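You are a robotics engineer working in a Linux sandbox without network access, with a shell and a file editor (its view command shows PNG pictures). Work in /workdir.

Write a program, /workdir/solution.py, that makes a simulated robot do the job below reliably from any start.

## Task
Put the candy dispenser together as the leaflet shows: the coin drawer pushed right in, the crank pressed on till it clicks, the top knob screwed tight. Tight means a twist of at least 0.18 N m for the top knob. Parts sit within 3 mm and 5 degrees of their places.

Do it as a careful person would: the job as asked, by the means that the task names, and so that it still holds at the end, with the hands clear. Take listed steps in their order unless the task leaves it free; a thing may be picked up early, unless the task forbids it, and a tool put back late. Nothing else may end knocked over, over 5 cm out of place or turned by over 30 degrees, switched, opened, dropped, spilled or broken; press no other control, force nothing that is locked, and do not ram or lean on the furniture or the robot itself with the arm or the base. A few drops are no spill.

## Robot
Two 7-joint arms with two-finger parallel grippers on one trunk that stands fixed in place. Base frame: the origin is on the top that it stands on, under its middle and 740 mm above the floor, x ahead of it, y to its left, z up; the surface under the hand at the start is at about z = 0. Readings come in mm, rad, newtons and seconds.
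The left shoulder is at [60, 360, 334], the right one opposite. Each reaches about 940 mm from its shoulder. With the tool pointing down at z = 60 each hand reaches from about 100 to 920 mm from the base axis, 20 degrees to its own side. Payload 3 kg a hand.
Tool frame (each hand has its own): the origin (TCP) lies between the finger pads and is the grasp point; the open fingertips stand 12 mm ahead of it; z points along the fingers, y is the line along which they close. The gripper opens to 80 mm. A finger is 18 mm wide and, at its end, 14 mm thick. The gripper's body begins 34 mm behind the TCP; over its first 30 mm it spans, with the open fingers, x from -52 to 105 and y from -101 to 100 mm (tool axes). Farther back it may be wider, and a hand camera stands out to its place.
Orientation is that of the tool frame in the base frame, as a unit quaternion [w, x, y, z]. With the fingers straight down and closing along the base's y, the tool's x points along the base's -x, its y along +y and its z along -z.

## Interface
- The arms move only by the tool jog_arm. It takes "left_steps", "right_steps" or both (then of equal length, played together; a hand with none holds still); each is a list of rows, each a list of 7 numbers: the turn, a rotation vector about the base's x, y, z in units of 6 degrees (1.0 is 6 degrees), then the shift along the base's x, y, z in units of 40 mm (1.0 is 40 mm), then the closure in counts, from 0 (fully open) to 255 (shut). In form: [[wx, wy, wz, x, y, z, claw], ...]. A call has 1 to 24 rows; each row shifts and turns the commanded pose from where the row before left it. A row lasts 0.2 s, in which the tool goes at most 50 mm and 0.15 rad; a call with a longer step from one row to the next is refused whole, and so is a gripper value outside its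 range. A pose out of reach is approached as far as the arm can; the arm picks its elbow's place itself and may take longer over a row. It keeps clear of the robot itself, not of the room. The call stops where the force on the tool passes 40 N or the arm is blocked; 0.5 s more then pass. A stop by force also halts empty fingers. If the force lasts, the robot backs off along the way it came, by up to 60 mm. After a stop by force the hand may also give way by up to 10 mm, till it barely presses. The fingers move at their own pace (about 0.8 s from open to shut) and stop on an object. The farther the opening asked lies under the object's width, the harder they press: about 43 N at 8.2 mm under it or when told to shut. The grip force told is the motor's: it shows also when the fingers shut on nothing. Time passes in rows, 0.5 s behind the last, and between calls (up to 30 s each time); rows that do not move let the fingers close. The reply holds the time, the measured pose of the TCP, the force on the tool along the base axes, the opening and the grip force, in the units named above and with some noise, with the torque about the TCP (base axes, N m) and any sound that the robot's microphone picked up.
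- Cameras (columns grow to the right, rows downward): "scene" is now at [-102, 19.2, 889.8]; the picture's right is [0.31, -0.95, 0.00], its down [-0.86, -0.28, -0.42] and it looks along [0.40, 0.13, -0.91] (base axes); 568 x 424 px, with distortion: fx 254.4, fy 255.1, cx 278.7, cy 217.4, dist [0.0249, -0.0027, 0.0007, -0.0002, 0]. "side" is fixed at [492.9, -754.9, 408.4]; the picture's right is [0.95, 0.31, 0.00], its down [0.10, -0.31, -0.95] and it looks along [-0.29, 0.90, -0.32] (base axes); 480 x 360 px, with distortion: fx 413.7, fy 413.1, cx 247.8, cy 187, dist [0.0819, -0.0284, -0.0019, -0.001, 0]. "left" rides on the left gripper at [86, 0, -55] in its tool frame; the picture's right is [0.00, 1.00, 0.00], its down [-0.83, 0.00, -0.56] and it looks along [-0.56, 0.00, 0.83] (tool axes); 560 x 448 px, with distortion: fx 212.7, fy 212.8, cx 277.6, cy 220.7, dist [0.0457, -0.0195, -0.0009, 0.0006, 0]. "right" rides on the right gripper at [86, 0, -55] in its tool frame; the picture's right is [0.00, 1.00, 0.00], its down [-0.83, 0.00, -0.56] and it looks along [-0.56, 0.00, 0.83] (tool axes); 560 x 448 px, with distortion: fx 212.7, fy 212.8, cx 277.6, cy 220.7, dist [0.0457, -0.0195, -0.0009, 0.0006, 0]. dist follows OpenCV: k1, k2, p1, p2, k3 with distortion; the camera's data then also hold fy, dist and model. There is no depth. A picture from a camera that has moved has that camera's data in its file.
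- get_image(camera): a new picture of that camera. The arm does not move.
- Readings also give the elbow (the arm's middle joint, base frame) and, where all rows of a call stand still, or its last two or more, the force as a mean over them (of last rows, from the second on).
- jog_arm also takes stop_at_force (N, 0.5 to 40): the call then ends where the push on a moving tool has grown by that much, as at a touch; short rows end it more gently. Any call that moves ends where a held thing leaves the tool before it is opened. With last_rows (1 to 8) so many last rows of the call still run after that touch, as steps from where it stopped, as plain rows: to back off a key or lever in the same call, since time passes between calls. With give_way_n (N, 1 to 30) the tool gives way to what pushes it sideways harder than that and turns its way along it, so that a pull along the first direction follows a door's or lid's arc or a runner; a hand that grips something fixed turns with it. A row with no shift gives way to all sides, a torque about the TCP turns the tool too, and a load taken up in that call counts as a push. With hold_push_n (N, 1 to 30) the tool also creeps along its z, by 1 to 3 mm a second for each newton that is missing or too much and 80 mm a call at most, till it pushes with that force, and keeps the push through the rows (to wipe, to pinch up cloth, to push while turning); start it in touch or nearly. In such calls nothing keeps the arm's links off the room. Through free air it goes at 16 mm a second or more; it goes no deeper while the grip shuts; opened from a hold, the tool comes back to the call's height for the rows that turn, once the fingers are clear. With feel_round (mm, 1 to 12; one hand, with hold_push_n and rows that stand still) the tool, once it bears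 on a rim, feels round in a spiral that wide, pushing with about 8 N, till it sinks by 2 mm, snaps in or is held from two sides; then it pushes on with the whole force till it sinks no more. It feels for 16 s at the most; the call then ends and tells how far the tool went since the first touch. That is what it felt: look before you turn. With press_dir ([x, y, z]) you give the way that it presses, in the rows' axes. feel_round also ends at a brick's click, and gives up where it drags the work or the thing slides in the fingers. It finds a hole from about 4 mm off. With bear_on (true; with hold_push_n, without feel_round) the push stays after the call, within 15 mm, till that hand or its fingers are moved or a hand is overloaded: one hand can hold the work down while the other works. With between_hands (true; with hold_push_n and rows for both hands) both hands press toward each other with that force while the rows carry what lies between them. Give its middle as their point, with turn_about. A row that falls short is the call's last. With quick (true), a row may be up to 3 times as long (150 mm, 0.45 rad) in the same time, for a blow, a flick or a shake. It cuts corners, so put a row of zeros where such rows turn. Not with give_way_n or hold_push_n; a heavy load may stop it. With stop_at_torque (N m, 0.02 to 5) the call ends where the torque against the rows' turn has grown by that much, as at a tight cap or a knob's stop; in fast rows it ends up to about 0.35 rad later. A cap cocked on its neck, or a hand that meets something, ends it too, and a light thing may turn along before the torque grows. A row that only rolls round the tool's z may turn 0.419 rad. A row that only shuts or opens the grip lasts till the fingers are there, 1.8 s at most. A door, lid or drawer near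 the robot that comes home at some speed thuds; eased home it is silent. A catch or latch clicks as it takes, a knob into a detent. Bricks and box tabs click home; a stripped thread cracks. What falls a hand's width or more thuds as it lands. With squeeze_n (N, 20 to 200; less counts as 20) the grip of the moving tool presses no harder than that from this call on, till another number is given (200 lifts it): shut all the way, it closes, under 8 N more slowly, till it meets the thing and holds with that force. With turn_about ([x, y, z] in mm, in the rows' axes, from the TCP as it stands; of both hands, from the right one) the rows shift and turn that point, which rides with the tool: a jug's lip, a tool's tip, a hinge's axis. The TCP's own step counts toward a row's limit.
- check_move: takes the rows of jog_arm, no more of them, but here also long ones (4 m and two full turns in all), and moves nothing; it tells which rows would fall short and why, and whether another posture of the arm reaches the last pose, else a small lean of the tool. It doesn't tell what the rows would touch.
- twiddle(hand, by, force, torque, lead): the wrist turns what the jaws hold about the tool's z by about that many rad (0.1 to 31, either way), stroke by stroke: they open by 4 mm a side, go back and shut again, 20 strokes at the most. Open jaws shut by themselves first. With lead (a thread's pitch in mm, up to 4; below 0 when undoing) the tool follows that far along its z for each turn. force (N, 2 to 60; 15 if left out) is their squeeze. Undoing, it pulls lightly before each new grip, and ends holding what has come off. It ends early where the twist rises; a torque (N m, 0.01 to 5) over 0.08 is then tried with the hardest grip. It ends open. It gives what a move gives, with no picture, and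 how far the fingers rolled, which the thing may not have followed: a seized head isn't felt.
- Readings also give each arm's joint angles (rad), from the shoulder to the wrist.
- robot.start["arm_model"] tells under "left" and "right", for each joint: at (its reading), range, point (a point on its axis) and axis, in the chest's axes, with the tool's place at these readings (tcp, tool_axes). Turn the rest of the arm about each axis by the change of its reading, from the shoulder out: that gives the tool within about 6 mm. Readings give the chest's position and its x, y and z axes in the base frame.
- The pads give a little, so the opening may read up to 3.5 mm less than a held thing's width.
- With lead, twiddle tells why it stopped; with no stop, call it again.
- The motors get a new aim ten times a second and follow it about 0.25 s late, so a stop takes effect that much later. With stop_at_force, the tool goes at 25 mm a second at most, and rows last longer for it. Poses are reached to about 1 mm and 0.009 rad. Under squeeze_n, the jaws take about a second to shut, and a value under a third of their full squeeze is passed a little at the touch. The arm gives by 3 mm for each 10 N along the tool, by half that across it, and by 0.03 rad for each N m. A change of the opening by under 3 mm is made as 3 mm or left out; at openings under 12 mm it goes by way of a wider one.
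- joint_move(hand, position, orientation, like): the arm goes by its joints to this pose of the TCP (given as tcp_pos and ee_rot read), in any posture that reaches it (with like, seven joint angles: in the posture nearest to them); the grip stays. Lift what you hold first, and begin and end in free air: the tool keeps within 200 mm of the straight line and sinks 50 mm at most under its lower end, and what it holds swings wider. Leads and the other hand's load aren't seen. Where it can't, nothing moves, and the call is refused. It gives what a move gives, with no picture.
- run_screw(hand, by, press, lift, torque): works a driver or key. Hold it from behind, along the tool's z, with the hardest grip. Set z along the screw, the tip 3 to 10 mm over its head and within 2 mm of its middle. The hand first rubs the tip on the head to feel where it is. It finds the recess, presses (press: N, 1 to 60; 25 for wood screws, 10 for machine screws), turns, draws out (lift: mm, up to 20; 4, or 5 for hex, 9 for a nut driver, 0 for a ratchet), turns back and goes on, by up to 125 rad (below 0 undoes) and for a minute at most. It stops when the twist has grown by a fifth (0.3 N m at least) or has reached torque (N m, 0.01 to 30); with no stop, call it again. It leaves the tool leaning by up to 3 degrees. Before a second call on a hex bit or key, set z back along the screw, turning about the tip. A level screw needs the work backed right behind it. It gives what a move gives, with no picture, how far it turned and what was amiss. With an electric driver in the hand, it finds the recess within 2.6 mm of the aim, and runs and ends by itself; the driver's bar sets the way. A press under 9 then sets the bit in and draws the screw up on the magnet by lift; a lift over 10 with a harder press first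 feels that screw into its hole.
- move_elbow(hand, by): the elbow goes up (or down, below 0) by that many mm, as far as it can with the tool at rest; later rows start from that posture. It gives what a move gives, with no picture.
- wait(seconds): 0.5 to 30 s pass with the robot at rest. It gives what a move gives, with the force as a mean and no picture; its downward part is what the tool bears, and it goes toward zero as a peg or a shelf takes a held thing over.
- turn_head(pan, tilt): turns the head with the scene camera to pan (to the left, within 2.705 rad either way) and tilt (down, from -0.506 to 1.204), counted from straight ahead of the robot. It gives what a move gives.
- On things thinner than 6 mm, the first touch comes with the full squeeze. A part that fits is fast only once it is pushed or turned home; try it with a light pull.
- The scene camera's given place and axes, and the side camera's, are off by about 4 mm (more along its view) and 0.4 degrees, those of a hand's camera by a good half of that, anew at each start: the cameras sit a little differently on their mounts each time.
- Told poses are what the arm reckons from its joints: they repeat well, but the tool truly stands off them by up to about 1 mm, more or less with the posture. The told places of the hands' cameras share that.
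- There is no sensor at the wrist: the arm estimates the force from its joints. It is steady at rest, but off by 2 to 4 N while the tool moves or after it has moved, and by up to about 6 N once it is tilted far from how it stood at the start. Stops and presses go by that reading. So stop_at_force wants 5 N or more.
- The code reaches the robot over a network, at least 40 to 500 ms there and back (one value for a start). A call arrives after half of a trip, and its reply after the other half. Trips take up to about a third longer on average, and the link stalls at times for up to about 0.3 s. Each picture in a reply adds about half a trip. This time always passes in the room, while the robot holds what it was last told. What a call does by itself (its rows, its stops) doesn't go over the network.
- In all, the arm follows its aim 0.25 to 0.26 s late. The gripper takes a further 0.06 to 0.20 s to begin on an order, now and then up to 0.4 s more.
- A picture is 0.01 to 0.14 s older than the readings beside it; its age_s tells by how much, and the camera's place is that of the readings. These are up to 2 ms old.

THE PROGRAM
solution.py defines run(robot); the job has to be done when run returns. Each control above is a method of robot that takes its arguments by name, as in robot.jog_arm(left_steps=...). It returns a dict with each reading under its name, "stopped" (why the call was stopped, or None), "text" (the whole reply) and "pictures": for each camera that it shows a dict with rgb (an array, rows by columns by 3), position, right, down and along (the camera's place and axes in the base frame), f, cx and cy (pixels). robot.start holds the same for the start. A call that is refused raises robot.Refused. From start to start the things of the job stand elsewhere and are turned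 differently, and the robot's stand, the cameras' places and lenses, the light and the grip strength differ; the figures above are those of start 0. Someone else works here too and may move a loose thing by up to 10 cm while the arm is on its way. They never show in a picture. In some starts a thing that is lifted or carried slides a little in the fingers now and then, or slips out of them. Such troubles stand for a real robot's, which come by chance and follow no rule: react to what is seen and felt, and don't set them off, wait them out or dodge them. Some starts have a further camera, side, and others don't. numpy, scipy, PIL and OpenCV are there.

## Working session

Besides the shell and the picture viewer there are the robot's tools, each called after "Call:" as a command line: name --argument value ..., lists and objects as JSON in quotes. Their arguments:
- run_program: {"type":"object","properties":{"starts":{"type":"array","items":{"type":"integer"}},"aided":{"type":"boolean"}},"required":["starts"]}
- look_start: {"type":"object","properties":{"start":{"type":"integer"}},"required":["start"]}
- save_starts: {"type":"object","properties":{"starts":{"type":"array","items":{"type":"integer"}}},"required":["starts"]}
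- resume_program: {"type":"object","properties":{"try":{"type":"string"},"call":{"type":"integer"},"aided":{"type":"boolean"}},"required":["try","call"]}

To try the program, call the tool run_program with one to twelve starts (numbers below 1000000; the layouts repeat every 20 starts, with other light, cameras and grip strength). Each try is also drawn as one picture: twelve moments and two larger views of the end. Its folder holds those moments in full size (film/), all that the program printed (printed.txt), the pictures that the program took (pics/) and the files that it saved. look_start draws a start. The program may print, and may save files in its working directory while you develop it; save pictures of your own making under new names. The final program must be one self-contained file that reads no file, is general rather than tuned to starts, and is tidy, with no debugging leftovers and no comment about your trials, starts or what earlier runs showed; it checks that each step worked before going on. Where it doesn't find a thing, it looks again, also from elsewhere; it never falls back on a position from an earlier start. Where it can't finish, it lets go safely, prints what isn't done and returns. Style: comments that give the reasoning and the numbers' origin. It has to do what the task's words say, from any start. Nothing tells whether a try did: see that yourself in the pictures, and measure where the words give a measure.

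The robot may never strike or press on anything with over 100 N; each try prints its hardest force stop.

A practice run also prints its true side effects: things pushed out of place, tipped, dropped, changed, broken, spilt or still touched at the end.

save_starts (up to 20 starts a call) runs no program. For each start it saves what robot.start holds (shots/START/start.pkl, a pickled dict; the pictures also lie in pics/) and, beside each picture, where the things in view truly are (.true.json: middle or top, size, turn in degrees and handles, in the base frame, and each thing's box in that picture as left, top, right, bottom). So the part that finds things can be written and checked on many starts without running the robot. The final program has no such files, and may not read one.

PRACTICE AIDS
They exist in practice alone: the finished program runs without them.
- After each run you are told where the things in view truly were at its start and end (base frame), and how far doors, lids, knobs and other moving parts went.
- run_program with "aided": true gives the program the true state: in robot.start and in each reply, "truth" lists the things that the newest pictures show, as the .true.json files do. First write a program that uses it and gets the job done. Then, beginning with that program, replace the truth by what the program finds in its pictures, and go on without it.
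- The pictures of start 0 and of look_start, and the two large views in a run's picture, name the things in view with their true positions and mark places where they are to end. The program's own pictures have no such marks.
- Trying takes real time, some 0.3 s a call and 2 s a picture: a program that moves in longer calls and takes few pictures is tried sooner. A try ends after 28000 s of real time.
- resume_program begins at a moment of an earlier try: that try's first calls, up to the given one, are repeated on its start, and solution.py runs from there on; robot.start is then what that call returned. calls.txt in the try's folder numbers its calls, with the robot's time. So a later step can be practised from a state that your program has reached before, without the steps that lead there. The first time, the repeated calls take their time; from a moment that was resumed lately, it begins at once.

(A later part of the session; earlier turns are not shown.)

```bash
cd /workdir && for s in 182 185 178 168; do echo "== $s"; cat runs/084_start$s/printed.txt | cut -c1-200; done; grep -n -B6 -A1 "left the tool" runs/084_start184/full.txt | cut -c1-260 | head -60
```

```text
== 182
 424/ 99 v31 SETBACK it slid in the fingers [d01]
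 491/105 v39 SETBACK it slid in the fingers [d02]
 578/113 v51 SETBACK it slipped out of the fingers [d03]
 708/130 v64 SETBACK it slipped out of the fingers [d04]
 877/145 v84 SETBACK its bore missed the rod [d05]
The candy dispenser is put together.
1102/147 v89 END
== 185
 242/ 84 v19 SETBACK it slipped out of the fingers [d01]
 350/134 v26 SETBACK it slipped out of the fingers [d02]
 606/198 v42 SETBACK it slid in the fingers [d03]
The candy dispenser is put together.
1132/227 v84 END
== 178
 367/ 94 v29 SETBACK it slipped out of the fingers [d01]
 560/123 v48 SETBACK it slipped out of the fingers [d02]
 877/258 v71 SETBACK the jaws did not shut on it [d03]
1064/276 v90 SETBACK it slipped out of the fingers [d04]
1223/295 v104 SETBACK it slipped out of the fingers [d05]
1468/390 v117 SETBACK it slipped out of the fingers [d06]
The candy dispenser is put together.
1868/451 v135 END
== 168
 698/158 v64 SETBACK it stopped short of its seat [d01]
The candy dispenser is put together.
1000/164 v74 END
217-582.5 v45 jog_arm left 3 rows d=[-0.3  0.3  0.2] claw 0  | pos [455.4, 6.2, 445.4] F [0.0, -0.8, -0.2] M [-0.08, -0.12, -0.2] gap 80.1 | 
218-585.6 v46 jog_arm left 9 rows d=[   0.6   -0.2 -268.7] claw 0  | pos [455.7, 6.3, 177.0] F [-0.4, 0.5, 1.2] M [-0.25, -0.19, -0.13] gap 80.1 | 
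219-588.0 v47 jog_arm left 5 rows d=[  2.2   0.5 -39.3] claw 0  | pos [458.7, 6.4, 137.6] F [-1.5, -0.3, 0.3] M [0.1, -0.28, -0.07] gap 80.1 | 
220-591.2 v47 jog_arm left 12 rows d=[ -0.8   0.4 -25.9] claw 0 {'stop_at_force': 8.0} | pos [457.7, 6.7, 110.9] F [-0.8, -1.3, -0.1] M [0.13, -0.2, -0.09] gap 80.1 | 
221-592.6 v47 jog_arm left 3 rows d=[0.2 0.1 0.8] claw 0  | pos [457.6, 6.8, 112.0] F [-0.9, -1.2, -1.1] M [0.1, -0.23, -0.12] gap 80.1 | 
222-594.5 v47 jog_arm left 1 rows d=[0. 0. 0.] claw 255  | pos [457.6, 6.7, 111.9] F [-0.9, -1.5, -0.8] M [0.19, -0.24, -0.14] gap 66.4 | 
223:597.5 v47 jog_arm left 17 rows d=[ -2.2  -0.5 334. ] claw 255  | pos [455.8, 6.5, 278.5] F [-1.8, -1.5, -0.9] M [0.32, -0.36, -0.07] gap 10.8 | stopped in row 11 (left hand): the held thing left the tool; the commanded pose is now the measured one
224-598.9 v47 jog_arm left 1 rows d=[0. 0. 0.] claw 163  | pos [455.8, 6.5, 278.7] F [-1.6, -1.5, -1.0] M [0.3, -0.4, -0.04] gap 29.0 | 
--
455-1310.7 v105 joint_move left   | pos [439.2, 31.1, 445.7] F [-1.8, -1.1, 0.0] M [0.27, -0.19, 0.22] gap 80.1 | 
456-1312.4 v105 jog_arm left 3 rows d=[-0.3 -0.  -0.1] claw 0  | pos [438.9, 31.2, 445.5] F [-1.5, -0.9, 0.4] M [0.21, -0.24, 0.09] gap 80.1 | 
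457-1315.5 v106 jog_arm left 9 rows d=[  -0.    -0.1 -268.8] claw 0  | pos [438.2, 31.4, 176.5] F [-1.4, -0.5, -0.1] M [0.14, -0.2, -0.09] gap 80.1 | 
458-1317.9 v107 jog_arm left 5 rows d=[  0.6  -0.8 -38.8] claw 0  | pos [438.7, 30.3, 137.6] F [-0.6, -0.6, -0.1] M [-0.03, -0.22, 0.03] gap 80.1 | 
459-1321.1 v107 jog_arm left 12 rows d=[  0.1   0.3 -25.9] claw 0 {'stop_at_force': 8.0} | pos [439.1, 30.4, 111.2] F [-1.2, -0.6, -1.5] M [0.07, -0.15, -0.08] gap 80.1 | 
460-1323.0 v107 jog_arm left 1 rows d=[0. 0. 0.] claw 255  | pos [439.1, 30.4, 111.2] F [-1.2, -0.5, -1.5] M [0.03, -0.16, -0.08] gap 67.1 | 
461:1326.9 v107 jog_arm left 17 rows d=[ -0.2   0.8 334.3] claw 255  | pos [438.7, 31.6, 445.7] F [-1.0, -0.5, 0.5] M [0.11, -0.28, -0.08] gap 40.3 | stopped in row 17 (left hand): the held thing left the tool; the commanded pose is now the measured one
462-1328.5 v107 jog_arm left 1 rows d=[0. 0. 0.] claw 69  | pos [438.7, 31.5, 445.7] F [-1.4, -0.2, 0.6] M [0.14, -0.31, -0.03] gap 58.1 | 
```

```bash
cd /workdir && cat src/40_motion.py
```

```text
# ---------------------------------------------------------------------------
# Planning and making moves
# ---------------------------------------------------------------------------

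SAFE_HEIGHT = 320.0   # nothing on the table, the finished dispenser included, is higher than 290 mm

# mm a row of 0.2 s. A touch at 10 mm/s jolts with up to 40 N, so nothing is met faster.
FAST, BRISK, SLOW, CREEP = 42.0, 24.0, 8.0, 1.5
NO_LOAD = np.zeros((0, 4))


def sample_ways(ways):
    """Poses along ways that have equally many corners: an array of ways by poses."""
    corners = np.array(ways)
    samples = [corners[:, 0]]
    for start, end in zip(corners.swapaxes(0, 1), corners.swapaxes(0, 1)[1:]):
        shift, swing = (end - start)[:, :3, 3], turn_vector(end[:, :3, :3] @ start[:, :3, :3].swapaxes(1, 2))
        count = math.ceil(max(np.linalg.norm(shift, axis=1).max() / 45.0,
                              np.linalg.norm(swing, axis=1).max() / 0.3, 0.1))
        for share in np.arange(1, count + 1) / count:
            samples.append(start.copy())
            samples[-1][:, :3, 3] += share * shift
            samples[-1][:, :3, :3] = turn(share * swing) @ start[:, :3, :3]
    return np.stack(samples, 1)


def place_balls(tools, balls):
    return tools[..., None, :3, 3] + balls[:, :3] @ np.swapaxes(tools[..., :3, :3], -1, -2)


def load_balls(name, frame):
    """The balls that cover a part at that pose."""
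    balls = PARTS[name].balls
    return np.column_stack([carry(frame, balls[:, :3]), balls[:, 3]])


def overhead(tool, load=NO_LOAD):
    """The pose straight above at which the hand and its load clear everything on the table."""
    balls = np.concatenate([hand_balls(80.0), load])
    lowest = (carry(tool, balls[:, :3])[:, 2] - balls[:, 3]).min()
    return shifted(tool, max(SAFE_HEIGHT - lowest, 0.0) * UP)


class Plan:
    """A way for an arm, with the postures along it. `index` tells which of the ways offered it is."""

    def __init__(self, arm, index, way, path, cost):
        self.arm, self.index, self.way, self.path, self.cost = arm, index, way, path, cost
        self.grip = self.twin = self.goal = None   # what the way is for; set by whoever offered it


class Arm:
    def __init__(self, rig, name):
        self.rig, self.name = rig, name
        self.chain = Chain(rig.reply, name)
        self.parkings = self.find_parkings()
        self.mount = MOUNT
        self.set_gap(self.gap)
        self.holds, self.held = None, None   # the name of what it holds, and that thing's pose in the tool frame
        self.width, self.came_from = 0.0, None   # the opening with which that was taken, and where it lay
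        self.way_back = []                   # poses that lead back to free air, should a step fail
        self.barred = []                     # postures that the robot would not go to in the present step

    def reading(self, key):
        return np.array(self.rig.reply[f"{self.name}_{key}"], float)

    @property
    def tool(self):
        return pose(self.reading("tcp_pos"), Rotation.from_quat(np.roll(self.reading("ee_rot"), -1)).as_matrix())

    @property
    def joints(self):
        return self.reading("joint angles")

    @property
    def gap(self):
        return float(self.reading("finger_gap"))

    @property
    def force(self):
        return self.reading("wrist_force")

    @property
    def load(self):
        return load_balls(self.holds, self.held) if self.holds in PARTS else NO_LOAD

    @property
    def aloft(self):
        return apart(self.tool, overhead(self.tool, self.load))[0] < 25.0

    @property
    def other(self):
        return next(arm for arm in self.rig.arms if arm is not self)

    def balls(self, joints=None):
        """The centres and radii of the balls that cover the arm, its hand and its load, in one posture or many."""
        joints = self.joints if joints is None else joints
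        hand = np.concatenate([hand_balls(self.gap), self.load])
        centres = np.concatenate([self.chain.balls(joints), place_balls(self.chain.frames(joints)[0], hand)], 1)
        return centres.reshape(-1, 3), np.tile(np.concatenate([Chain.SIZES, hand[:, 3]]), len(centres))

    def room_from(self, postures, centres, radii):
        """For each of the postures, how far it is from these balls."""
        own, sizes = self.balls(postures)
        return ball_gap(own.reshape(len(postures), -1, 3), sizes[:len(sizes) // len(postures)], centres, radii)

    # The margins below allow for the coarse balls and for things being known to about 5 mm.

    def hand_room(self, tools, gap, load, blocks):
        """How much room the hand has at these poses."""
        hand = np.concatenate([hand_balls(gap), load])
        centres = place_balls(tools, hand)
        margin = np.full(len(hand), 7.0)
        margin[:6] = margin[len(hand) - len(load):] = 3.0
        leeway = min(max(self.rig.setbacks - 2, 0), 5)   # a part that fell against something leaves less
        body = slice(6, len(hand) - len(load))
        over_table = (centres[..., body, 2] - hand[body, 3]).min(-1)
        return np.min([room_left(centres, hand[:, 3] + margin - leeway, blocks), 10.0 * over_table,
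                       room_left(centres, hand[:, 3] + 3.0, self.rig.fixed)], 0)

    def berth(self, tools, gap):
        """How far the hand stays out of what the robot shuns. It gives the fingertips 5 mm more."""
        hand = hand_balls(gap)[:-3]
        return ball_gap(place_balls(tools, hand), hand[:, 3] + 5.0 * (np.arange(len(hand)) < 2), *self.rig.shunned)

    def link_room(self, joints, gap, load, blocks, other):
        """How much room the links have in these postures, and the hand against the links of both arms."""
        links, sizes = self.chain.balls(joints), Chain.SIZES
        hand = np.concatenate([hand_balls(gap), load])
        centres = place_balls(self.chain.frames(joints)[0], hand)
        moving, wrist = slice(Chain.SHOULDER.stop, None), Chain.WRIST
        return np.min([
            room_left(links[:, moving], sizes[moving] + 12.0, blocks),
            room_left(links[:, 6:], sizes[6:] + 5.0, self.rig.fixed),
            (links[..., 2] - sizes).min(1) - 15.0,
            ball_gap(centres, hand[:, 3], links[:, Chain.UPPER], sizes[Chain.UPPER]) - 8.0,
            ball_gap(links[:, wrist], sizes[wrist], links[:, Chain.SHOULDER], sizes[Chain.SHOULDER]) - 5.0,
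            ball_gap(np.concatenate([links, centres], 1), np.concatenate([sizes, hand[:, 3]]), *other) - 15.0], 0)

    def plans(self, ways, gap, load, blocks, other, tall=(), here=False):
        """Those of the ways that the arm can follow, the best first; with `here`, from its present posture.

        The whole arm keeps off `blocks` and the balls `other`; only the hand may come close to `tall`.
        """
        if not len(ways):
            return []
        poses = sample_ways(ways)
        hand_room, berth = self.hand_room(poses, gap, load, blocks).min(1), self.berth(poses, gap).min(1)
        blocks = blocks + list(tall)
        open_ways = np.flatnonzero((hand_room >= 0) & (berth > -2.0))
        if not len(open_ways):
            return []
        seeds = [self.joints[None] if here else np.vstack([self.joints, self.chain.seeds(poses[k, -1, :3, 3])])
                 for k in open_ways]
        index = np.repeat(open_ways, [len(group) for group in seeds])
        joints = np.concatenate(seeds)
        # The posture is chosen where the way is deepest, and followed back to the beginning.
        order = list(range(poses.shape[1]))
        if not here:
            deepest = int(np.argmin(poses[open_ways[0], :, 2, 3]))
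            joints = self.chain.solve(poses[index, deepest], joints, 24, ease=0.15)[0]
            for step in order[deepest::-1]:
                joints = self.chain.solve(poses[index, step], joints, 2)[0]
        path, room = np.zeros((len(index), 0, 7)), hand_room[index]
        slack, freedom = np.full(len(index), 9.0), np.full(len(index), 9.0)
        for step in order:
            joints, error, free = self.chain.solve(poses[index, step], joints, 2)
            slack = np.minimum(slack, np.minimum(joints - self.chain.low, self.chain.high - joints).min(1))
            freedom = np.minimum(freedom, free)
            room = np.minimum(room, self.link_room(joints, gap, load, blocks, other))
            keep = (error < 0.01) & (slack > 0.06) & (freedom > 0.07) & (room >= 0)
            path = np.concatenate([path, joints[:, None]], 1)
            index, path, joints, slack, freedom, room = (
                item[keep] for item in (index, path, joints, slack, freedom, room))
            if not len(index):
                return []
        cost = (2.0 * np.maximum(1 - room / 30.0, 0) ** 2 + 3.0 * np.maximum(1 - slack / 0.45, 0) ** 2
                + 3.0 * np.maximum(1 - freedom / 0.25, 0) ** 2 + 0.08 * np.linalg.norm(path[:, 0] - self.joints, axis=1)
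                + np.maximum(10.0 - berth[index], 0.0) ** 2 / 20.0)
        found = []
        for k in np.argsort(cost):
            known = any(plan.index == index[k] and np.abs(plan.path[0] - path[k, 0]).max() < 0.6 for plan in found)
            if not known and not self.is_barred(path[k]):
                found.append(Plan(self, int(index[k]), ways[index[k]], path[k], float(cost[k])))
        return found

    def is_barred(self, path):
        return any(np.abs(path[-1] - joints).max() < 0.25 for joints in self.barred)

    def row(self, shift=(0.0, 0.0, 0.0), swing=(0.0, 0.0, 0.0)):
        return [*(np.array(swing) / (6 * DEG)).tolist(), *(np.array(shift) / 40.0).tolist(), self.claw]

    def rows(self, start, end, pace):
        shift, swing = end[:3, 3] - start[:3, 3], turn_vector(end[:3, :3] @ start[:3, :3].T)
        count = max(1, math.ceil(max(np.linalg.norm(shift) / pace,
                                     np.linalg.norm(swing) / min(0.14, max(pace / 250.0, 0.02)))))
        return [self.row(shift / count, swing / count)] * count

    def jog(self, rows, **options):
        """Play the rows; tells why they were stopped, or None."""
        for first in range(0, len(rows), 24):
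            self.rig.call("jog_arm", **{f"{self.name}_steps": rows[first:first + 24]}, **options)
            if self.rig.reply["stopped"]:
                break
        return self.rig.reply["stopped"]

    def follow(self, *goals, pace=FAST, rest=0, gently=0.0):
        """Go through the poses on straight lines, slowly for the first `gently` mm.

        `rest` rows at the end let the arm come to rest.
        """
        rows, start = [], self.tool
        if gently:
            start = between(start, goals[0], min(gently / max(apart(start, goals[0])[0], 1.0), 1.0))
            rows = self.rows(self.tool, start, SLOW)
        for goal in goals:
            rows += self.rows(start, goal, pace) + [self.row()]   # a still row keeps the corner from being cut
            start = goal
        stopped = self.jog(rows[:-1] + [self.row()] * rest)
        distance, angle = apart(self.tool, start)
        if stopped or distance > 12.0 or angle > 0.1:
            raise Trouble(f"the {self.name} hand did not get where it was sent")

    def advance(self, goal, **options):
        """Go on to a pose, and remember the way back."""
        if apart(self.tool, goal)[0] > 5.0:
            self.way_back.insert(0, self.tool)
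            self.follow(goal, **options)

    def settle(self, goal, pace=SLOW):
        """Go to a pose as exactly as the joints' friction allows."""
        self.follow(goal, pace=pace, rest=2)
        owed = np.zeros(3)   # the corrections that the hand has not followed
        for _ in range(3):
            if np.all(np.less(apart(self.tool, goal), (0.6, 0.006))):
                break
            self.follow(goal, pace=pace, rest=2)
            owed += (goal - self.tool)[:3, 3]
            if np.linalg.norm(owed) > 1.8:   # it bears on something, and would jump once that is gone
                self.jog([self.row(-owed)])
                break

    def feel(self, shift, force, pace):
        """Creep by `shift` till something is met; tells whether it was."""
        return bool(self.jog(self.rows(pose(), pose(shift), pace) + [self.row()], stop_at_force=force))

    def creep(self, goal, force=6.0, pace=CREEP):
        """Creep to a pose; gives how far short of it something was met, or 0.

        The force reading wavers by 4 N, so a touch counts only once it comes twice at the same place.
        """
        short = math.inf
        for _ in range(5):
            if not self.feel(goal[:3, 3] - self.tool[:3, 3], force, pace):
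                return 0.0
            before, short = short, apart(self.tool, goal)[0]
            if before - short < 1.0:
                break
        return short

    def set_gap(self, gap):
        """The opening to take on during the next move."""
        self.claw = float(np.clip(255.0 * (1 - gap / 80.0), 0.0, 255.0))

    def grip(self, gap):
        self.set_gap(gap)
        self.jog([self.row()])

    def seize(self, name, width):
        """Shut the jaws on a thing of that width; tells whether they did. The pads give by up to 3.5 mm."""
        self.grip(0.0)
        if max(width - 5.0, 0.4) < self.gap < width + 3.0:
            self.holds, self.width = name, self.gap
        return self.holds == name

    def relax(self, way):
        """Ease a push that way. The arm is springy, and would jump ahead as the jaws open."""
        self.jog([self.row()] * 4, hold_push_n=4.0, press_dir=way.tolist())

    def release(self):
        self.holds = None
        self.grip(self.gap + 18.0)

    def postures(self, goals):
        """The postures that the arm will pass when it follows these poses."""
        path = [self.joints[None]]
        for goal in sample_ways([[self.tool, *goals]])[0]:
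            path.append(self.chain.solve(goal, path[-1], 2)[0])
        return np.concatenate(path)

    def back_off(self):
        """Go back the way that the hand came, and up till it clears everything."""
        way = self.way_back + [overhead((self.way_back or [self.tool])[-1], self.load)]
        if max(apart(self.tool, stop)[0] for stop in way) > 5.0:
            self.rig.make_room(self, self.postures(way))
            legs = list(zip([self.tool, *way], way))
            try:
                self.follow(*way, gently=24.0)
            finally:   # should it stop on the way, what lies behind it is not gone again
                detours = [sum(apart(self.tool, end)[0] for end in leg) - apart(*leg)[0] for leg in legs]
                self.way_back = way[np.argmin(detours):]
        self.way_back = []

    def can_follow(self, goals):
        """Whether the robot itself expects to get along these poses."""
        poses = [self.tool, *goals]
        rows = [self.row(end[:3, 3] - start[:3, 3], turn_vector(end[:3, :3] @ start[:3, :3].T))
                for start, end in zip(poses, poses[1:])]
        return "would fall short" not in self.rig.robot.check_move(**{f"{self.name}_steps": rows})["text"]

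    def free_room(self, joints):
        """How much room the whole arm has in these postures."""
        tools, blocks = self.chain.frames(joints)[0], self.rig.blocks()
        return np.min([self.hand_room(tools, self.gap, self.load, blocks), self.berth(tools, self.gap) + 12.0,
                       self.link_room(joints, self.gap, self.load, blocks, self.other.balls())], 0)

    def routes(self, goal, count=120, spread=0.7):
        """Postures to pass on the way to `goal` such that the arm keeps well clear of everything, the best first."""
        start = self.joints
        random = np.random.default_rng(0).normal(size=(count, 7)) * np.linspace(0.0, spread, count)[:, None]
        vias = np.clip((start + goal) / 2 + random, self.chain.low + 0.2, self.chain.high - 0.2)
        share = np.linspace(0.0, 1.0, 14)[:, None]
        paths = np.concatenate([start + share * (vias[:, None] - start),
                                goal + share[::-1] * (vias[:, None] - goal)], 1)
        room = self.free_room(paths.reshape(-1, 7)).reshape(len(vias), -1)
        tools = self.chain.frames(paths.reshape(-1, 7))[0][:, :3, 3].reshape(len(vias), -1, 3)
        # Near its ends the way needs no more room than they have themselves.
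        wanted = np.minimum(np.minimum(room[0, 0] + 150 * np.abs(paths - start).max(2),
                                       room[0, -1] + 150 * np.abs(paths - goal).max(2)) - 3.0, 22.0)
        ends = tools[0, [0, -1]]
        within = ((tools > np.minimum(ends.min(0), [150, -650, 330]) - 40)
                  & (tools < np.maximum(ends.max(0), [700, 650, 750]) + 40))   # the hand stays over the table
        length = np.linalg.norm(vias - start, axis=1) + np.linalg.norm(vias - goal, axis=1)
        good = np.flatnonzero((room >= wanted).all(1) & within.all((1, 2)))
        return [vias[k] if k else None for k in good[np.argsort(length[good])]]

    def swing(self, goal):
        """Go straight in the joints.

        joint_move allows only so much of an arc, and finds some postures only from near by.
        """
        tools = self.chain.frames(self.joints + np.linspace(0.0, 1.0, 11)[:, None] * (goal - self.joints))[0]
        places = tools[:, :3, 3]
        chord = places[0] + np.linspace(0.0, 1.0, 11)[:, None] * (places[-1] - places[0])
        halve = np.linalg.norm(places - chord, axis=1).max() > 150.0 or places[:, 2].min() < chord[:, 2].min() - 35.0
        try:
            if not halve:
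                self.rig.call("joint_move", hand=self.name, position=places[-1].tolist(), like=goal.tolist(),
                              orientation=np.roll(Rotation.from_matrix(tools[-1, :3, :3]).as_quat(), 1).tolist())
        except self.rig.robot.Refused:
            halve = np.abs(self.joints - goal).max() > 0.25
            if not halve:
                raise
        if halve:
            self.swing((self.joints + goal) / 2)
            self.swing(goal)
        elif self.rig.reply["stopped"] or np.abs(self.joints - goal).max() > 0.5:
            raise Trouble(f"the {self.name} arm did not get where it was sent")

    def travel(self, goal):
        """Go to a posture through free air; tells whether that was possible."""
        for attempt in range(4):
            if np.abs(self.joints - goal).max() < 0.02:
                return True
            routes = self.routes(goal) or self.routes(goal, 900, 1.1)
            if len(routes) <= attempt:
                return False
            try:
                if routes[attempt] is not None:
                    self.swing(routes[attempt])
                self.swing(goal)
                return True
            except self.rig.robot.Refused:
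                log("refused", self.name, self.joints, routes[attempt], goal, str(__import__("sys").exc_info()[1])[:200])  #DBG
                continue   # the robot's own check is stricter in places: take another route
        return False

    def find_parkings(self):
        """Postures that hold the hand high beside the work, with the shoulder turned every way."""
        side = np.sign(self.chain.points[0, 1])
        goal = tool_pose([290.0, side * 640.0, 470.0], -side * 130 * DEG)
        turns = np.linspace(-2.4, 2.4, 13)
        seeds = np.array([[first, -0.5 * math.cos(first + 0.9), -0.9 - first, 2.3, 0.0, 1.3, 0.0] for first in turns])
        joints, error, _ = self.chain.solve(goal, np.clip(seeds, self.chain.low, self.chain.high), 30)
        slack = np.minimum(joints - self.chain.low, self.chain.high - joints).min(1)
        return joints[(error < 0.01) & (slack > 0.2)]

    def look(self):
        view = View(self.rig.picture(self.name), self.tool @ self.mount, self.tool, self.gap)
        return view.past(np.column_stack(self.other.balls()))

    def past_load(self, view):
        """The view with what the hand holds counted as being in the way."""
        return view.past(load_balls(self.holds, view.tool @ self.held)) if self.holds in PARTS else view
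```

```bash
cd /workdir && for s in 182 185 178; do echo "== $s"; grep -n -B5 -A1 "SETBACK" runs/084_start$s/log.txt | cut -c1-200 | grep -v "find "; done
```

```text
== 182
71- 398/ 98 v29 lying wheel 1.00 225 | true-est [0.8 0.5 0. ] yaw 0
72- 424/ 99 v31 base 0.84 466 | true-est [ 3.2 -0.5 -0.1] yaw -1
73- 424/ 99 v31 rod [1.3 0.6 0. ] 0.82 88
74- 424/ 99 v31 in hand wheel 19.50 (0.58, 134, array([-3.8, -0. ,  1.7]), array([-0. , -0.2, -0. ])) (0.8, 132, array([-4.4, -0.2,  2. ]), array([ 4.8,  0.4, -4.7])) | true-est [ 2.1 -1.2 -4.7] yaw 7
75: 424/ 99 v31 SETBACK it slid in the fingers [d01]
76- 436/100 v33 base 0.86 446 | true-est [ 3.  -0.4 -0.4] yaw -0
--
87- 470/104 v37 lying guard 0.98 241 | true-est [ 1.  -0.2  0. ] yaw -0
88- 491/105 v39 base 0.78 525 | true-est [ 2.8  0.9 -0.2] yaw -0
89- 491/105 v39 rod [0.6 0.9 0. ] 0.79 88
90- 491/105 v39 in hand guard 19.80 (0.6, 138, array([-3.1, -0. ,  1.5]), array([-0. , -0.5,  0. ])) (0.76, 138, array([-5.1, -0.3,  2.2]), array([ 4. ,  2.6, -4.3])) | true-est [ 1.6 -0.1 -3.4] yaw 7
91: 491/105 v39 SETBACK it slid in the fingers [d02]
92- 500/106 v41 base 0.72 539 | true-est [ 3.  -0.  -0.2] yaw 0
--
113- 562/111 v49 STEP putting on the globe
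114- 566/113 v49 take globe left lean 0 cost 0.49
116- 570/113 v51 lying globe 0.60 392 | true-est [ 1.7 -0.1  0.5]
117- 578/113 v51    > stopped in row 7 (left hand): the held thing left the tool; the commanded pose is now the measured one
118: 578/113 v51 SETBACK it slipped out of the fingers [d03]
--
137- 688/128 v62 STEP putting on the top ring
138- 696/130 v62 take ring right lean 0 cost 0.35
140- 700/130 v64 lying ring 0.85 157 | true-est [-0.5  0.   0.5]
141- 708/130 v64    > stopped in row 6 (right hand): the held thing left the tool; the commanded pose is now the measured one
142: 708/130 v64 SETBACK it slipped out of the fingers [d04]
--
169- 853/144 v82 lying knob 0.78 55 | true-est [-0.4  1.5 -0. ]
170- 869/145 v84 base 0.68 280 | true-est [ 0.8  0.5 -0.1] yaw -0
171- 869/145 v84 rod [ 0.4 -0.2  0. ] 0.58 12
172- 869/145 v84 in hand knob 26.40 (0.76, 80, array([-0.2,  0.2, -1. ]), array([-0.1,  0.1, -0. ])) (0.8, 80, array([ 0.1,  0.4, -1.1]), array([ 0.4,  0.3, -0. ])) | true-est [-0.8  0.8 -0.6]
173- 877/145 v84 threading 270.16 | true-est [-0.3  0.3 -6.1]
174: 877/145 v84 SETBACK its bore missed the rod [d05]
175- 884/145 v86 base 0.68 280 | true-est [0.5 0.5 0.1] yaw -0
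== 185
45- 228/ 83 v17 take crank left lean 52 cost 2.59
48- 233/ 84 v19 lying crank 0.78 60 | true-est [ 1.2  0.6 -0. ] yaw 0
49- 242/ 84 v19    > stopped in row 9 (left hand): the held thing left the tool; the commanded pose is now the measured one
50: 242/ 84 v19 SETBACK it slipped out of the fingers [d01]
--
57- 337/133 v24 take crank left lean 0 cost 2.05
60- 342/134 v26 lying crank 0.62 60 | true-est [-0.5  2.1 -0. ] yaw -1
61- 350/134 v26    > stopped in row 9 (left hand): the held thing left the tool; the commanded pose is now the measured one
62: 350/134 v26 SETBACK it slipped out of the fingers [d02]
--
90- 583/197 v40 lying wheel 0.96 218 | true-est [-0.1  0.3 -0. ] yaw 0
91- 606/198 v42 base 0.65 593 | true-est [ 0.2  0.8 -0.5] yaw -0
92- 606/198 v42 rod [ 0.3 -0.1 -0. ] 0.77 88
93- 606/198 v42 in hand wheel 19.70 (0.63, 156, array([ 0.7, -0. , -0.7]), array([ 0., -1.,  0.])) (0.71, 149, array([ 0.8, -0.4, -0.7]), array([ 5.1, -1.2, -5.3])) | true-est [0.7 0.3 0.5] yaw 8
94: 606/198 v42 SETBACK it slid in the fingers [d03]
95- 614/199 v44 base 0.78 455 | true-est [-1.3  1.4 -0.8] yaw -0
== 178
76- 351/ 93 v27 take guard left lean 47 cost 0.41
78- 356/ 93 v29 lying guard 0.99 235 | true-est [-0.4  0.6  0. ] yaw 0
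79- 367/ 94 v29    > heard: thud
80- 367/ 94 v29    > stopped in row 13 (left hand): the held thing left the tool; the commanded pose is now the measured one
81: 367/ 94 v29 SETBACK it slipped out of the fingers [d01]
--
113- 541/122 v46 take globe left lean 0 cost 2.20
115- 546/122 v48 lying globe 0.52 386 | true-est [ 1.2 -0.6  0.5]
116- 560/123 v48    > heard: thud
117- 560/123 v48    > stopped (left hand): the held thing left the tool; the commanded pose is now the measured one
118: 560/123 v48 SETBACK it slipped out of the fingers [d02]
119- 587/126 v52 base 0.31 1864 | true-est [ 0.4  0.  -1.6] yaw 1
--
138- 852/256 v69 axis 4 0.49 0.13 0.34 [(0.34, 0, 110), (0.21, 170, -180), (0.2, 170, 55), (0.2, 170, -120), (0.18, 160, 150), (0.18, 160, -90)]
139- 852/256 v69 lies globe 0 0 | true-est [-0.  -0.5  0.5]
140- 865/258 v69 take globe left lean 0 cost 0.71
142- 869/258 v71 lying globe 0.60 392 | true-est [ 0.8 -0.9  0.5]
143: 877/258 v71 SETBACK the jaws did not shut on it [d03]
--
171-1047/275 v88 take dome left lean 0 cost 1.24
173-1051/276 v90 lying dome 0.96 140 | true-est [ 0.3 -1.   0. ]
174-1064/276 v90    > heard: thud
175-1064/276 v90    > stopped in row 17 (left hand): the held thing left the tool; the commanded pose is now the measured one
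176:1064/276 v90 SETBACK it slipped out of the fingers [d04]
--
194-1206/295 v102 take knob left lean 0 cost 0.14
196-1211/295 v104 lying knob 0.72 55 | true-est [ 0.5 -1.4 -0. ]
197-1223/295 v104    > heard: thud
198-1223/295 v104    > stopped in row 12 (left hand): the held thing left the tool; the commanded pose is now the measured one
199:1223/295 v104 SETBACK it slipped out of the fingers [d05]
--
209-1448/390 v115 take knob left lean 0 cost 0.42
211-1453/390 v117 lying knob 0.87 55 | true-est [ 1.1  0.9 -0. ]
212-1468/390 v117    > heard: thud
213-1468/390 v117    > stopped in row 16 (left hand): the held thing left the tool; the commanded pose is now the measured one
214:1468/390 v117 SETBACK it slipped out of the fingers [d06]
```

```bash
cd /workdir && sed -n '113,170p' runs/084_start178/log.txt | cut -c1-200; grep -n "force" runs/084_start178/full.txt | grep -v "stop_at_force': [0-9.]*} | pos[^|]*| $" | cut -c1-260 | head -30
```

```text
 541/122 v46 take globe left lean 0 cost 2.20
 543/122 v47 find globe 0.86 | true-est [2.  0.  0.5]
 546/122 v48 lying globe 0.52 386 | true-est [ 1.2 -0.6  0.5]
 560/123 v48    > heard: thud
 560/123 v48    > stopped (left hand): the held thing left the tool; the commanded pose is now the measured one
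 560/123 v48 SETBACK it slipped out of the fingers [d02]
 587/126 v52 base 0.31 1864 | true-est [ 0.4  0.  -1.6] yaw 1
 587/130 v52 round rod globe 4 0.19 0.18 [-4.1 -3.9 -4.5] 1.69 | true-est [ -42.3 -228.5 -116.5]
 596/131 v53 find ring 0.94 | true-est [3.  1.  0.5]
 596/131 v53 find globe 0.58 | true-est [1.  2.  5.5]
 596/131 v53 find knob 0.87 | true-est [4. 2. 0.]
 631/140 v57 axis 4 0.16 0.59 0.16 [(0.3, 130, -155), (0.28, 135, -160), (0.28, 130, -165), (0.28, 125, -165), (0.27, 130, -145), (0.25, 140, 15)]
 631/140 v57 lies globe 128 125 | true-est [1.1 0.2 1.2]
 669/182 v57 take globe left lean 30 cost 24.77
 671/182 v58 find globe 0.77 | true-est [ 3.1 -0.5  5.5]
 702/182 v58 laid globe 84 lean 69 short 2.09 | true-est [ 2.6 -1.4 -0.6]
 712/183 v59 find dome 0.93 | true-est [0. 3. 0.]
 712/183 v59 find globe 0.87 | true-est [ 2.  -6.   7.5]
 745/195 v63 axis 4 0.15 0.39 0.14 [(0.32, 85, -120), (0.28, 90, -115), (0.28, 85, -120), (0.26, 95, -125), (0.26, 85, -115), (0.25, 90, -125)]
 745/195 v63 lies globe 86 84 | true-est [ 0.9 -0.6 -0.4]
 778/244 v63 take globe left lean 55 cost 4.35
 780/244 v64 find globe 0.75 | true-est [ -8.  -12.7   7.5]
 807/245 v64 laid globe 0 lean -14 short 7.95 | true-est [-12.  -16.   11.5]
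 817/246 v65 find dome 0.92 | true-est [0. 0. 0.]
 817/246 v65 find globe 0.75 | true-est [5.  4.  0.5]
 852/256 v69 axis 4 0.49 0.13 0.34 [(0.34, 0, 110), (0.21, 170, -180), (0.2, 170, 55), (0.2, 170, -120), (0.18, 160, 150), (0.18, 160, -90)]
 852/256 v69 lies globe 0 0 | true-est [-0.  -0.5  0.5]
 865/258 v69 take globe left lean 0 cost 0.71
 866/258 v70 find globe 0.84 | true-est [1.  0.5 0.5]
 869/258 v71 lying globe 0.60 392 | true-est [ 0.8 -0.9  0.5]
 877/258 v71 SETBACK the jaws did not shut on it [d03]
 888/259 v72 find dome 0.91 | true-est [0. 3. 0.]
 888/259 v72 find globe 0.86 | true-est [2.  0.  0.5]
 937/269 v76 axis 4 0.51 0.17 0.33 [(0.33, 0, -40), (0.22, 170, 180), (0.22, 170, 125), (0.21, 170, -115), (0.2, 180, 65), (0.2, 170, -5)]
 937/269 v76 lies globe 0 0 | true-est [ 0.1 -0.3  0.5]
 949/270 v76 take globe left lean 0 cost 0.25
 950/270 v77 find globe 0.86 | true-est [4.1 0.7 0.5]
 953/270 v78 lying globe 0.57 392 | true-est [0.6 0.  0.5]
 971/271 v80 base 0.55 806 | true-est [-0.1 -1.7 -0.2] yaw -1
 971/271 v80 rod [ 0.1 -0.6  0. ] 0.84 88
 971/271 v80 in hand globe 66.80 (0.46, 359, array([-0.4,  0. ,  0.3]), array([-0.2,  0.1,  0. ])) (0.44, 359, array([-1.2, -0.1,  0.2]), array([-0.3,  0.7,  0. ])) | true-est [-0.  -0.7  0.1]
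 976/271 v81 seat guard [ 0.6  0.1 -0.1] 0.70 | true-est [ 0.4 -1.1  0.1] yaw 0
 976/271 v81 in hand globe 66.80 (0.39, 360, array([ 0.9, -0. ,  0.8]), array([-0.1, -0.7,  0. ])) (0.4, 361, array([ 0.8, -0.1,  1. ]), array([-0.2, -0.7,  0. ])) | true-est [ 0.1 -0.6  0.7]
 976/271 v81 seat gasket [-0.6  0.2  0. ] 0.47 | true-est [-0.1 -1.3  0.3]
 980/271 v81 peck [0. 0. 0.] 0.00 | true-est [-0.1 -1.1  1.9]
 991/271 v81 down 0.00 | true-est [-0.3 -1.   1.1]
 994/271 v82 seated globe [-0.4 -1.  -0.9] [-0.6  0.3  0. ] 0.37 392 | true-est [ 0.  -1.6 -0. ]
 996/271 v82 STEP putting on the top ring
1000/273 v82 take ring left lean 0 cost 0.12
1002/273 v83 find ring 0.95 | true-est [-2.  -1.   0.5]
1004/273 v84 lying ring 0.98 157 | true-est [-0.1 -0.8  0.5]
1026/274 v86 base 0.48 938 | true-est [-0.3 -1.4  0. ] yaw -1
1026/274 v86 rod [ 0.2 -0.2  0. ] 0.80 88
1026/274 v86 in hand ring 6.30 (0.47, 107, array([ 0.5, -0.1,  0.3]), array([-0.1, -0.1, -0.1])) (0.46, 107, array([ 0.7, -0.4,  0.1]), array([-0.1,  0.1, -0.1])) | true-est [-0.5 -0.1  0.5]
1030/274 v87 in hand ring 6.30 (0.47, 107, array([ 0.1, -0.1, -0.1]), array([-0. ,  0.1, -0. ])) (0.47, 107, array([ 0.3, -0.3, -0.3]), array([-0. ,  0.3, -0. ])) | true-est [ 0.  -0.3  0.2]
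1038/274 v87 down 0.00 | true-est [-0.1 -0.6  0.3]
1041/274 v88 seated ring [-0.4 -0.8 -0.6] [0.  0.1 0. ] 0.94 157 | true-est [-0.2 -1.4 -0. ]
1043/274 v88 STEP putting on the dome
94:251.3 v21 jog_arm left 20 rows d=[-13.  -13.1   0.1] claw 255 {'stop_at_force': 8.0} | pos [434.9, 73.4, 81.5] F [-0.3, -1.1, -0.4] M [0.22, -0.06, -0.01] gap 45.1 | stopped in row 10 (left hand): the force on the tool changed by as much as was asked; the c
95:253.3 v21 jog_arm left 15 rows d=[-9.8 -9.7 -0.5] claw 255 {'stop_at_force': 8.0} | pos [434.7, 73.5, 81.8] F [-0.5, -1.4, -0.7] M [0.27, 0.0, -0.02] gap 45.1 | stopped in row 6 (left hand): the force on the tool changed by as much as was asked; the command
97:262.0 v21 jog_arm left 13 rows d=[-5.8 -5.8  0. ] claw 255 {'stop_at_force': 14.0} | pos [428.5, 66.5, 84.7] F [2.5, 2.4, -0.5] M [0.15, 0.04, 0.05] gap 45.1 | stopped in row 13 (left hand): the force on the tool changed by as much as was asked; the command
99:269.6 v21 jog_arm left 20 rows d=[-9.3 -9.1  0. ] claw 255 {'stop_at_force': 30.0} | pos [422.1, 60.3, 86.2] F [0.7, 0.9, 0.4] M [0.31, 0.01, -0.01] gap 45.0 | stopped in row 15 (left hand): the force on the tool passed its limit at 40 N (the readings are f
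198:526.4 v45 jog_arm right 8 rows d=[ -0.3  -0.5 -10. ] claw 255 {'stop_at_force': 6.0} | pos [406.4, 3.4, 140.5] F [-1.4, -0.4, -0.8] M [-0.23, -0.15, 0.0] gap 6.1 | stopped in row 8 (right hand): the force on the tool changed by as much as was asked; the co
199:527.7 v45 jog_arm right 3 rows d=[-0.4 -0.1 -2.3] claw 255 {'stop_at_force': 6.0} | pos [406.4, 3.4, 140.6] F [-1.4, -0.4, -1.2] M [-0.25, -0.14, 0.03] gap 6.1 | stopped in row 3 (right hand): the force on the tool changed by as much as was asked; the comm
294:806.0 v64 jog_arm left 12 rows d=[  0.1   0.1 -26.5] claw 255 {'stop_at_force': 8.0} | pos [470.4, 330.3, 121.6] F [0.2, 0.0, 1.2] M [0.07, -0.1, 0.17] gap 66.1 | stopped in row 11 (left hand): the force on the tool changed by as much as was asked; the com
295:807.3 v64 jog_arm left 4 rows d=[-0.2 -0.  -7.4] claw 255 {'stop_at_force': 8.0} | pos [470.7, 330.3, 121.6] F [-0.4, -0.4, 0.9] M [0.24, -0.09, -0.01] gap 66.1 | stopped in row 3 (left hand): the force on the tool changed by as much as was asked; the comm
623:1661.7 v132 jog_arm left 15 rows d=[  0.2   0.1 -13.8] claw 255 {'stop_at_force': 6.0} | pos [360.1, 3.1, 285.4] F [0.1, -0.4, 1.1] M [-0.03, -0.11, 0.14] gap 26.6 | stopped in row 10 (left hand): the force on the tool changed by as much as was asked; the 
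624:1663.2 v132 jog_arm left 9 rows d=[ 0.1 -0.1 -7.7] claw 255 {'stop_at_force': 6.0} | pos [360.1, 3.1, 285.4] F [-0.2, -0.1, 1.1] M [-0.05, -0.13, 0.18] gap 26.6 | stopped in row 4 (left hand): the force on the tool changed by as much as was asked; the comm
635:1724.2 v134 twiddle left  {'by': 12.0, 'force': 40.0, 'torque': 0.21, 'lead': 1.0} | pos [361.1, 3.3, 279.3] F [-0.7, -0.9, 0.4] M [0.13, 0.09, 0.09] gap 40.8 | 
636:1776.8 v134 twiddle left  {'by': 12.0, 'force': 40.0, 'torque': 0.21, 'lead': 1.0} | pos [361.2, 3.2, 276.6] F [-0.4, -0.1, 0.4] M [0.07, -0.11, 0.11] gap 41.9 | 
637:1829.1 v134 twiddle left  {'by': 12.0, 'force': 40.0, 'torque': 0.21, 'lead': 1.0} | pos [361.1, 3.4, 273.7] F [-1.0, -1.0, -0.9] M [0.15, -0.04, 0.19] gap 41.9 | 
638:1844.6 v134 twiddle left  {'by': 12.0, 'force': 40.0, 'torque': 0.21, 'lead': 1.0} | pos [360.6, 3.2, 273.1] F [0.6, 0.6, 0.5] M [-0.16, -0.01, 0.21] gap 42.1 | the twist at the wrist rose to the torque asked for
639:1857.6 v134 twiddle left  {'by': 1.0, 'force': 40.0, 'torque': 0.32, 'lead': 1.0} | pos [360.5, 3.6, 273.0] F [0.2, 0.3, 0.1] M [0.0, 0.02, 0.18] gap 42.1 | the twist at the wrist rose to the torque asked for
```

```bash
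cd /workdir && awk '$1>=865 && $1<=880' runs/084_start178/full.txt | cut -c1-260; sed -n 92,104p runs/084_start178/full.txt | cut -c1-400; cat src/85_front.py
```

```text
866.2 v69 jog_arm left 3 rows d=[ 0.2 -0.1 -0.6] claw 0  | pos [439.9, 286.2, 444.8] F [0.7, 0.7, -0.4] M [-0.04, 0.02, 0.24] gap 80.0 | 
869.0 v70 jog_arm left 9 rows d=[   0.1    0.3 -268.1] claw 0  | pos [439.8, 286.5, 177.0] F [-0.4, -0.3, 0.8] M [0.09, -0.03, 0.03] gap 80.0 | 
871.1 v71 jog_arm left 5 rows d=[ -0.6   0.4 -39.3] claw 0  | pos [439.4, 286.6, 137.8] F [-0.7, 1.0, 1.3] M [-0.08, -0.12, 0.15] gap 80.0 | 
874.2 v71 jog_arm left 12 rows d=[ -0.2   0.3 -26.1] claw 0 {'stop_at_force': 8.0} | pos [439.6, 286.9, 111.7] F [-0.6, -0.1, 1.3] M [0.02, -0.09, 0.06] gap 80.0 | 
875.6 v71 jog_arm left 1 rows d=[0. 0. 0.] claw 255  | pos [439.6, 286.8, 111.7] F [-0.8, 0.1, 1.1] M [0.04, 0.01, 0.07] gap 0.0 | 
877.3 v71 jog_arm left 1 rows d=[0. 0. 0.] claw 0  | pos [439.6, 286.9, 111.7] F [-0.6, 0.2, 1.0] M [0.04, 0.02, 0.07] gap 80.0 | 
247.4 v21 jog_arm left 6 rows d=[-20.9 -21.9   0.8] claw 255  | pos [439.1, 76.9, 80.7] F [-0.9, -1.2, 0.1] M [0.23, -0.15, -0.07] gap 45.1 | 
248.7 v21 jog_arm left 3 rows d=[-0.5  0.2  0.3] claw 255  | pos [438.1, 76.8, 80.9] F [-1.2, -1.5, 0.1] M [0.21, -0.08, -0.04] gap 45.1 | 
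251.3 v21 jog_arm left 20 rows d=[-13.  -13.1   0.1] claw 255 {'stop_at_force': 8.0} | pos [434.9, 73.4, 81.5] F [-0.3, -1.1, -0.4] M [0.22, -0.06, -0.01] gap 45.1 | stopped in row 10 (left hand): the force on the tool changed by as much as was asked; the commanded pose now lies on the row's line, as far along as the tool got
253.3 v21 jog_arm left 15 rows d=[-9.8 -9.7 -0.5] claw 255 {'stop_at_force': 8.0} | pos [434.7, 73.5, 81.8] F [-0.5, -1.4, -0.7] M [0.27, 0.0, -0.02] gap 45.1 | stopped in row 6 (left hand): the force on the tool changed by as much as was asked; the commanded pose now lies on the row's line, as far along as the tool got
258.4 v21 jog_arm left 8 rows d=[0. 0. 0.] claw 255 {'hold_push_n': 12.0, 'feel_round': 4.0, 'press_dir': [-0.711962773320099, -0.7022172095629347, 2.3429333039304383e-10]} | pos [428.8, 66.7, 84.5] F [2.5, 2.8, -0.4] M [0.18, 0.12, 0.08] gap 45.1 | stopped in row 8 (left hand): it sank and bears again, or is held from two sides; the commanded pose is now the measured one
262.0 v21 jog_arm left 13 rows d=[-5.8 -5.8  0. ] claw 255 {'stop_at_force': 14.0} | pos [428.5, 66.5, 84.7] F [2.5, 2.4, -0.5] M [0.15, 0.04, 0.05] gap 45.1 | stopped in row 13 (left hand): the force on the tool changed by as much as was asked; the commanded pose now lies on the row's line, as far along as the tool got
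266.0 v21 jog_arm left 17 rows d=[-7.5 -7.4  0. ] claw 255 {'stop_at_force': 22.0} | pos [426.4, 64.7, 84.9] F [14.8, 15.4, -3.3] M [0.27, 0.02, -0.04] gap 45.1 | 
269.6 v21 jog_arm left 20 rows d=[-9.3 -9.1  0. ] claw 255 {'stop_at_force': 30.0} | pos [422.1, 60.3, 86.2] F [0.7, 0.9, 0.4] M [0.31, 0.01, -0.01] gap 45.0 | stopped in row 15 (left hand): the force on the tool passed its limit at 40 N (the readings are from after the stop); the commanded pose is now the measured one
275.0 v21 jog_arm left 24 rows d=[-11.  -10.8   0. ] claw 255 {'stop_at_force': 38.0} | pos [415.2, 55.0, 85.9] F [8.8, 14.9, -1.3] M [0.25, -0.1, -0.24] gap 45.0 | 
276.5 v21 jog_arm left 4 rows d=[0. 0. 0.] claw 255 {'hold_push_n': 4.0, 'press_dir': [-0.711962773320099, -0.7022172095629347, 2.3429333039304383e-10]} | pos [415.7, 55.2, 85.4] F [-0.9, 5.5, 1.4] M [0.25, 0.08, -0.19] gap 45.0 | 
278.0 v21 jog_arm left 1 rows d=[0. 0. 0.] claw 54  | pos [415.6, 55.0, 85.1] F [-0.4, -1.2, 0.8] M [0.25, 0.0, -0.04] gap 63.0 | 
279.9 v21 jog_arm left 6 rows d=[28.5 28.1 -0. ] claw 54  | pos [443.9, 82.0, 85.1] F [-1.2, -1.5, 0.0] M [0.22, -0.11, 0.0] gap 63.0 | 
281.3 v21 jog_arm right 4 rows d=[0. 0. 0.] claw 255 {'hold_push_n': 4.0, 'press_dir': [-0.0, -0.0, -1.0]} | pos [367.6, 8.8, 245.6] F [-2.0, -4.0, 4.1] M [-0.19, 0.16, 0.02] gap 5.8 | 


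# ---------------------------------------------------------------------------
# The drawer and the crank
# ---------------------------------------------------------------------------

def come_before(rig, plan):
    """Come down before the base's front to the plan's third pose, with a look from the first and one from there."""
    arm, planned = plan.arm, rig.places["base"]
    arm.follow(plan.way[0], rest=2)
    move = measure_base(rig, [arm.past_load(arm.look())]) @ inverse(planned)
    arm.follow(move @ plan.way[1], rest=1)
    arm.advance(move @ plan.way[2], pace=BRISK, rest=2)
    view = arm.look()
    measure_base(rig, [arm.past_load(view)])
    return view


def hold_base(rig, work):
    """Press the base down by its rod with the other hand: alone, it slides at about 8 N."""
    plan = rig.begin(holding_plans(rig, work, rig.places["base"]))
    arm, (_, hover, tool) = plan.arm, plan.way
    log("holder", arm.name, "lean", round(math.asin(tool[2, 0]) / DEG), plan.cost)  #DBG
    arm.set_gap(ROD_OPENING)
    arm.follow(plan.way[0])
    if come_down(arm, tool, (hover - tool)[:3, 3]) > 3.0 or not arm.seize("base", 6.0):
        raise Trouble("the other hand did not get hold of the rod")
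    arm.jog([arm.row()] * 8, hold_push_n=25.0, press_dir=[0.0, 0.0, -1.0], bear_on=True)


def clear_out(rig):
    """Take the hands away from the work. One that holds the base waits till the other is off the front."""
    for arm in rig.arms:
        if arm.other.holds == "base" and arm.way_back and apart(arm.tool, arm.way_back[0])[0] < 70.0:
            arm.follow(arm.way_back.pop(0), pace=SLOW)
    for arm in sorted(rig.arms, key=lambda arm: -arm.tool[2, 3]):
        if arm.holds == "base":
            arm.relax(-UP)
            arm.holds = None
            arm.grip(ROD_OPENING)
        try:
            arm.back_off()
        except Trouble:   # where the robot will not go straight on, its joints may find a way
            if rig.reply["stopped"] or not rig.park(arm):
                raise
            arm.way_back = []


def insert_drawer(rig, arm):
    """Feed the drawer into its slot as far as the hand can go."""
    grip = seating_grips("drawer", None)[0]
    come_before(rig, rig.begin(seat_plans(rig, "drawer", rig.places["base"], arm.held, arm.gap, [arm])))
    waiting = [arm.tool] + arm.way_back

    # The slot leaves a millimetre. Gripped anew on the table before it, the drawer is level and at a known height.
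    doorstep = rig.places["base"] @ route("drawer")[1]
    if come_down(arm, shifted(doorstep @ inverse(arm.held), 0.7 * UP)) > 20.0:
        raise Trouble("something lies before the base")
    rig.places["drawer"], rig.missing["drawer"] = doorstep, doorstep[:3, 3]
    arm.release()
    view = arm.look()
    lying = measure_lying("drawer", [view], doorstep)
    log("doorstep", lying.support, (inverse(doorstep) @ lying.frame)[:3, 3], at=("drawer", lying.frame))  #DBG
    base = measure_base(rig, [view.past(load_balls("drawer", doorstep))])
    tool = doorstep @ pose((inverse(doorstep) @ lying.frame)[0, 3] * AHEAD) @ grip.tool
    arm.follow(shifted(tool, 5.0 * UP), pace=SLOW / 2)
    arm.settle(tool, pace=CREEP)
    shut_on(rig, arm, "drawer", grip, tool)

    # It is aimed at the middle of the slot's play, and where it catches, a little beside that.
    arm.follow(shifted(arm.tool, PARTS["drawer"].seat[2, 3] * UP), pace=SLOW / 2)
    for aside, rise in ((0.0, 0.7), (0.0, 0.7), (0.0, 1.4), (0.9, 0.7), (-0.9, 0.7), (0.0, 0.1)):
        before, deep = (base @ shifted(stop, [0.0, aside, rise]) @ inverse(arm.held) for stop in route("drawer")[2:])
        arm.settle(before)
        arm.way_back = [before] + waiting
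        short = arm.creep(deep, pace=1.3)
        stood, base = base, measure_base(rig, [arm.past_load(arm.look())])
        log("deep", short, apart(stood, base)[0], arm.tool[2, 3] - tool[2, 3], at=("drawer", arm.tool @ arm.held))  #DBG
        if short + apart(stood, base)[0] < 12.0:
            arm.release()
            rig.built.append("drawer")
            return arm.back_off()
    raise Trouble("it did not go into its slot")


def push_drawer(rig):
    """Push the drawer home with the shut fingertips, and measure how far it went."""
    start, end = pushing_tool(rig.places["base"], 40.0), pushing_tool(rig.places["base"], 0.0)
    plan = rig.begin(rig.plans([[overhead(start), overhead(start), start, end]], gap=0.0, load=NO_LOAD,
                               blocks=rig.blocks(("base",)), tall=rig.base_blocks(rig.places["base"])))
    arm = plan.arm
    arm.set_gap(0.0)
    come_before(rig, plan)
    if rig.setbacks:
        hold_base(rig, plan)
    arm.settle(pushing_tool(rig.places["base"], 36.0))
    arm.way_back.insert(0, arm.tool)
    # Pushed 5 mm too far, the base yields: it slides, and the drawer is sure to be at its stop.
    arm.creep(pushing_tool(rig.places["base"], -5.0), force=30.0 if rig.setbacks else 15.0)
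    base = measure_base(rig, [arm.look()])
    out = (arm.tool - pushing_tool(base, 0.0))[:3, 3] @ base[:3, 0]
    log("out", out, arm.force, at=("drawer", base @ PARTS["drawer"].seat))  #DBG
    clear_out(rig)
    if abs(out) > 2.5:
        raise Trouble("it did not go right in")


def press_crank(rig, arm):
    """Press the crank onto its pin till it clicks, while the other hand holds the base."""
    plan = rig.begin(seat_plans(rig, "crank", rig.places["base"], arm.held, arm.gap, [arm]))
    come_before(rig, plan)
    hold_base(rig, plan)
    view = arm.look()
    base = measure_base(rig, [arm.past_load(view)])
    check_grip(arm, view)
    before, seat = (base @ stop @ plan.twin @ inverse(arm.held) for stop in route("crank")[1:])
    inward = -base[:3, 0]
    arm.settle(before)
    arm.way_back.insert(0, before)
    rig.sounds = ""
    # The catch is met 1.2 mm short of home; a touch long before that is the pin's end.
    short = arm.creep(shifted(seat, 3.0 * inward), force=8.0, pace=1.0) - 3.0
    log("on pin", short, at=("crank", arm.tool @ arm.held))  #DBG
    if short > 4.5:
        arm.jog([arm.row()] * 8, hold_push_n=12.0, feel_round=4.0, press_dir=inward.tolist())
        short = (seat - arm.tool)[:3, 3] @ inward
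        log("felt round", short, at=("crank", arm.tool @ arm.held))  #DBG
    for force in (14.0, 22.0, 30.0, 38.0):
        if short < 4.5 and not rig.clicked():
            arm.feel((4.0 + 0.3 * force) * inward, force, pace=0.7)   # the arm gives by 0.3 mm a newton
            log("push", force, rig.clicked())  #DBG
    if not rig.clicked():
        raise Trouble("it did not click")
    arm.relax(inward)
    arm.release()
    rig.built.append("crank")
    arm.way_back[0] = shifted(arm.tool, -40.0 * inward)
    clear_out(rig)
```

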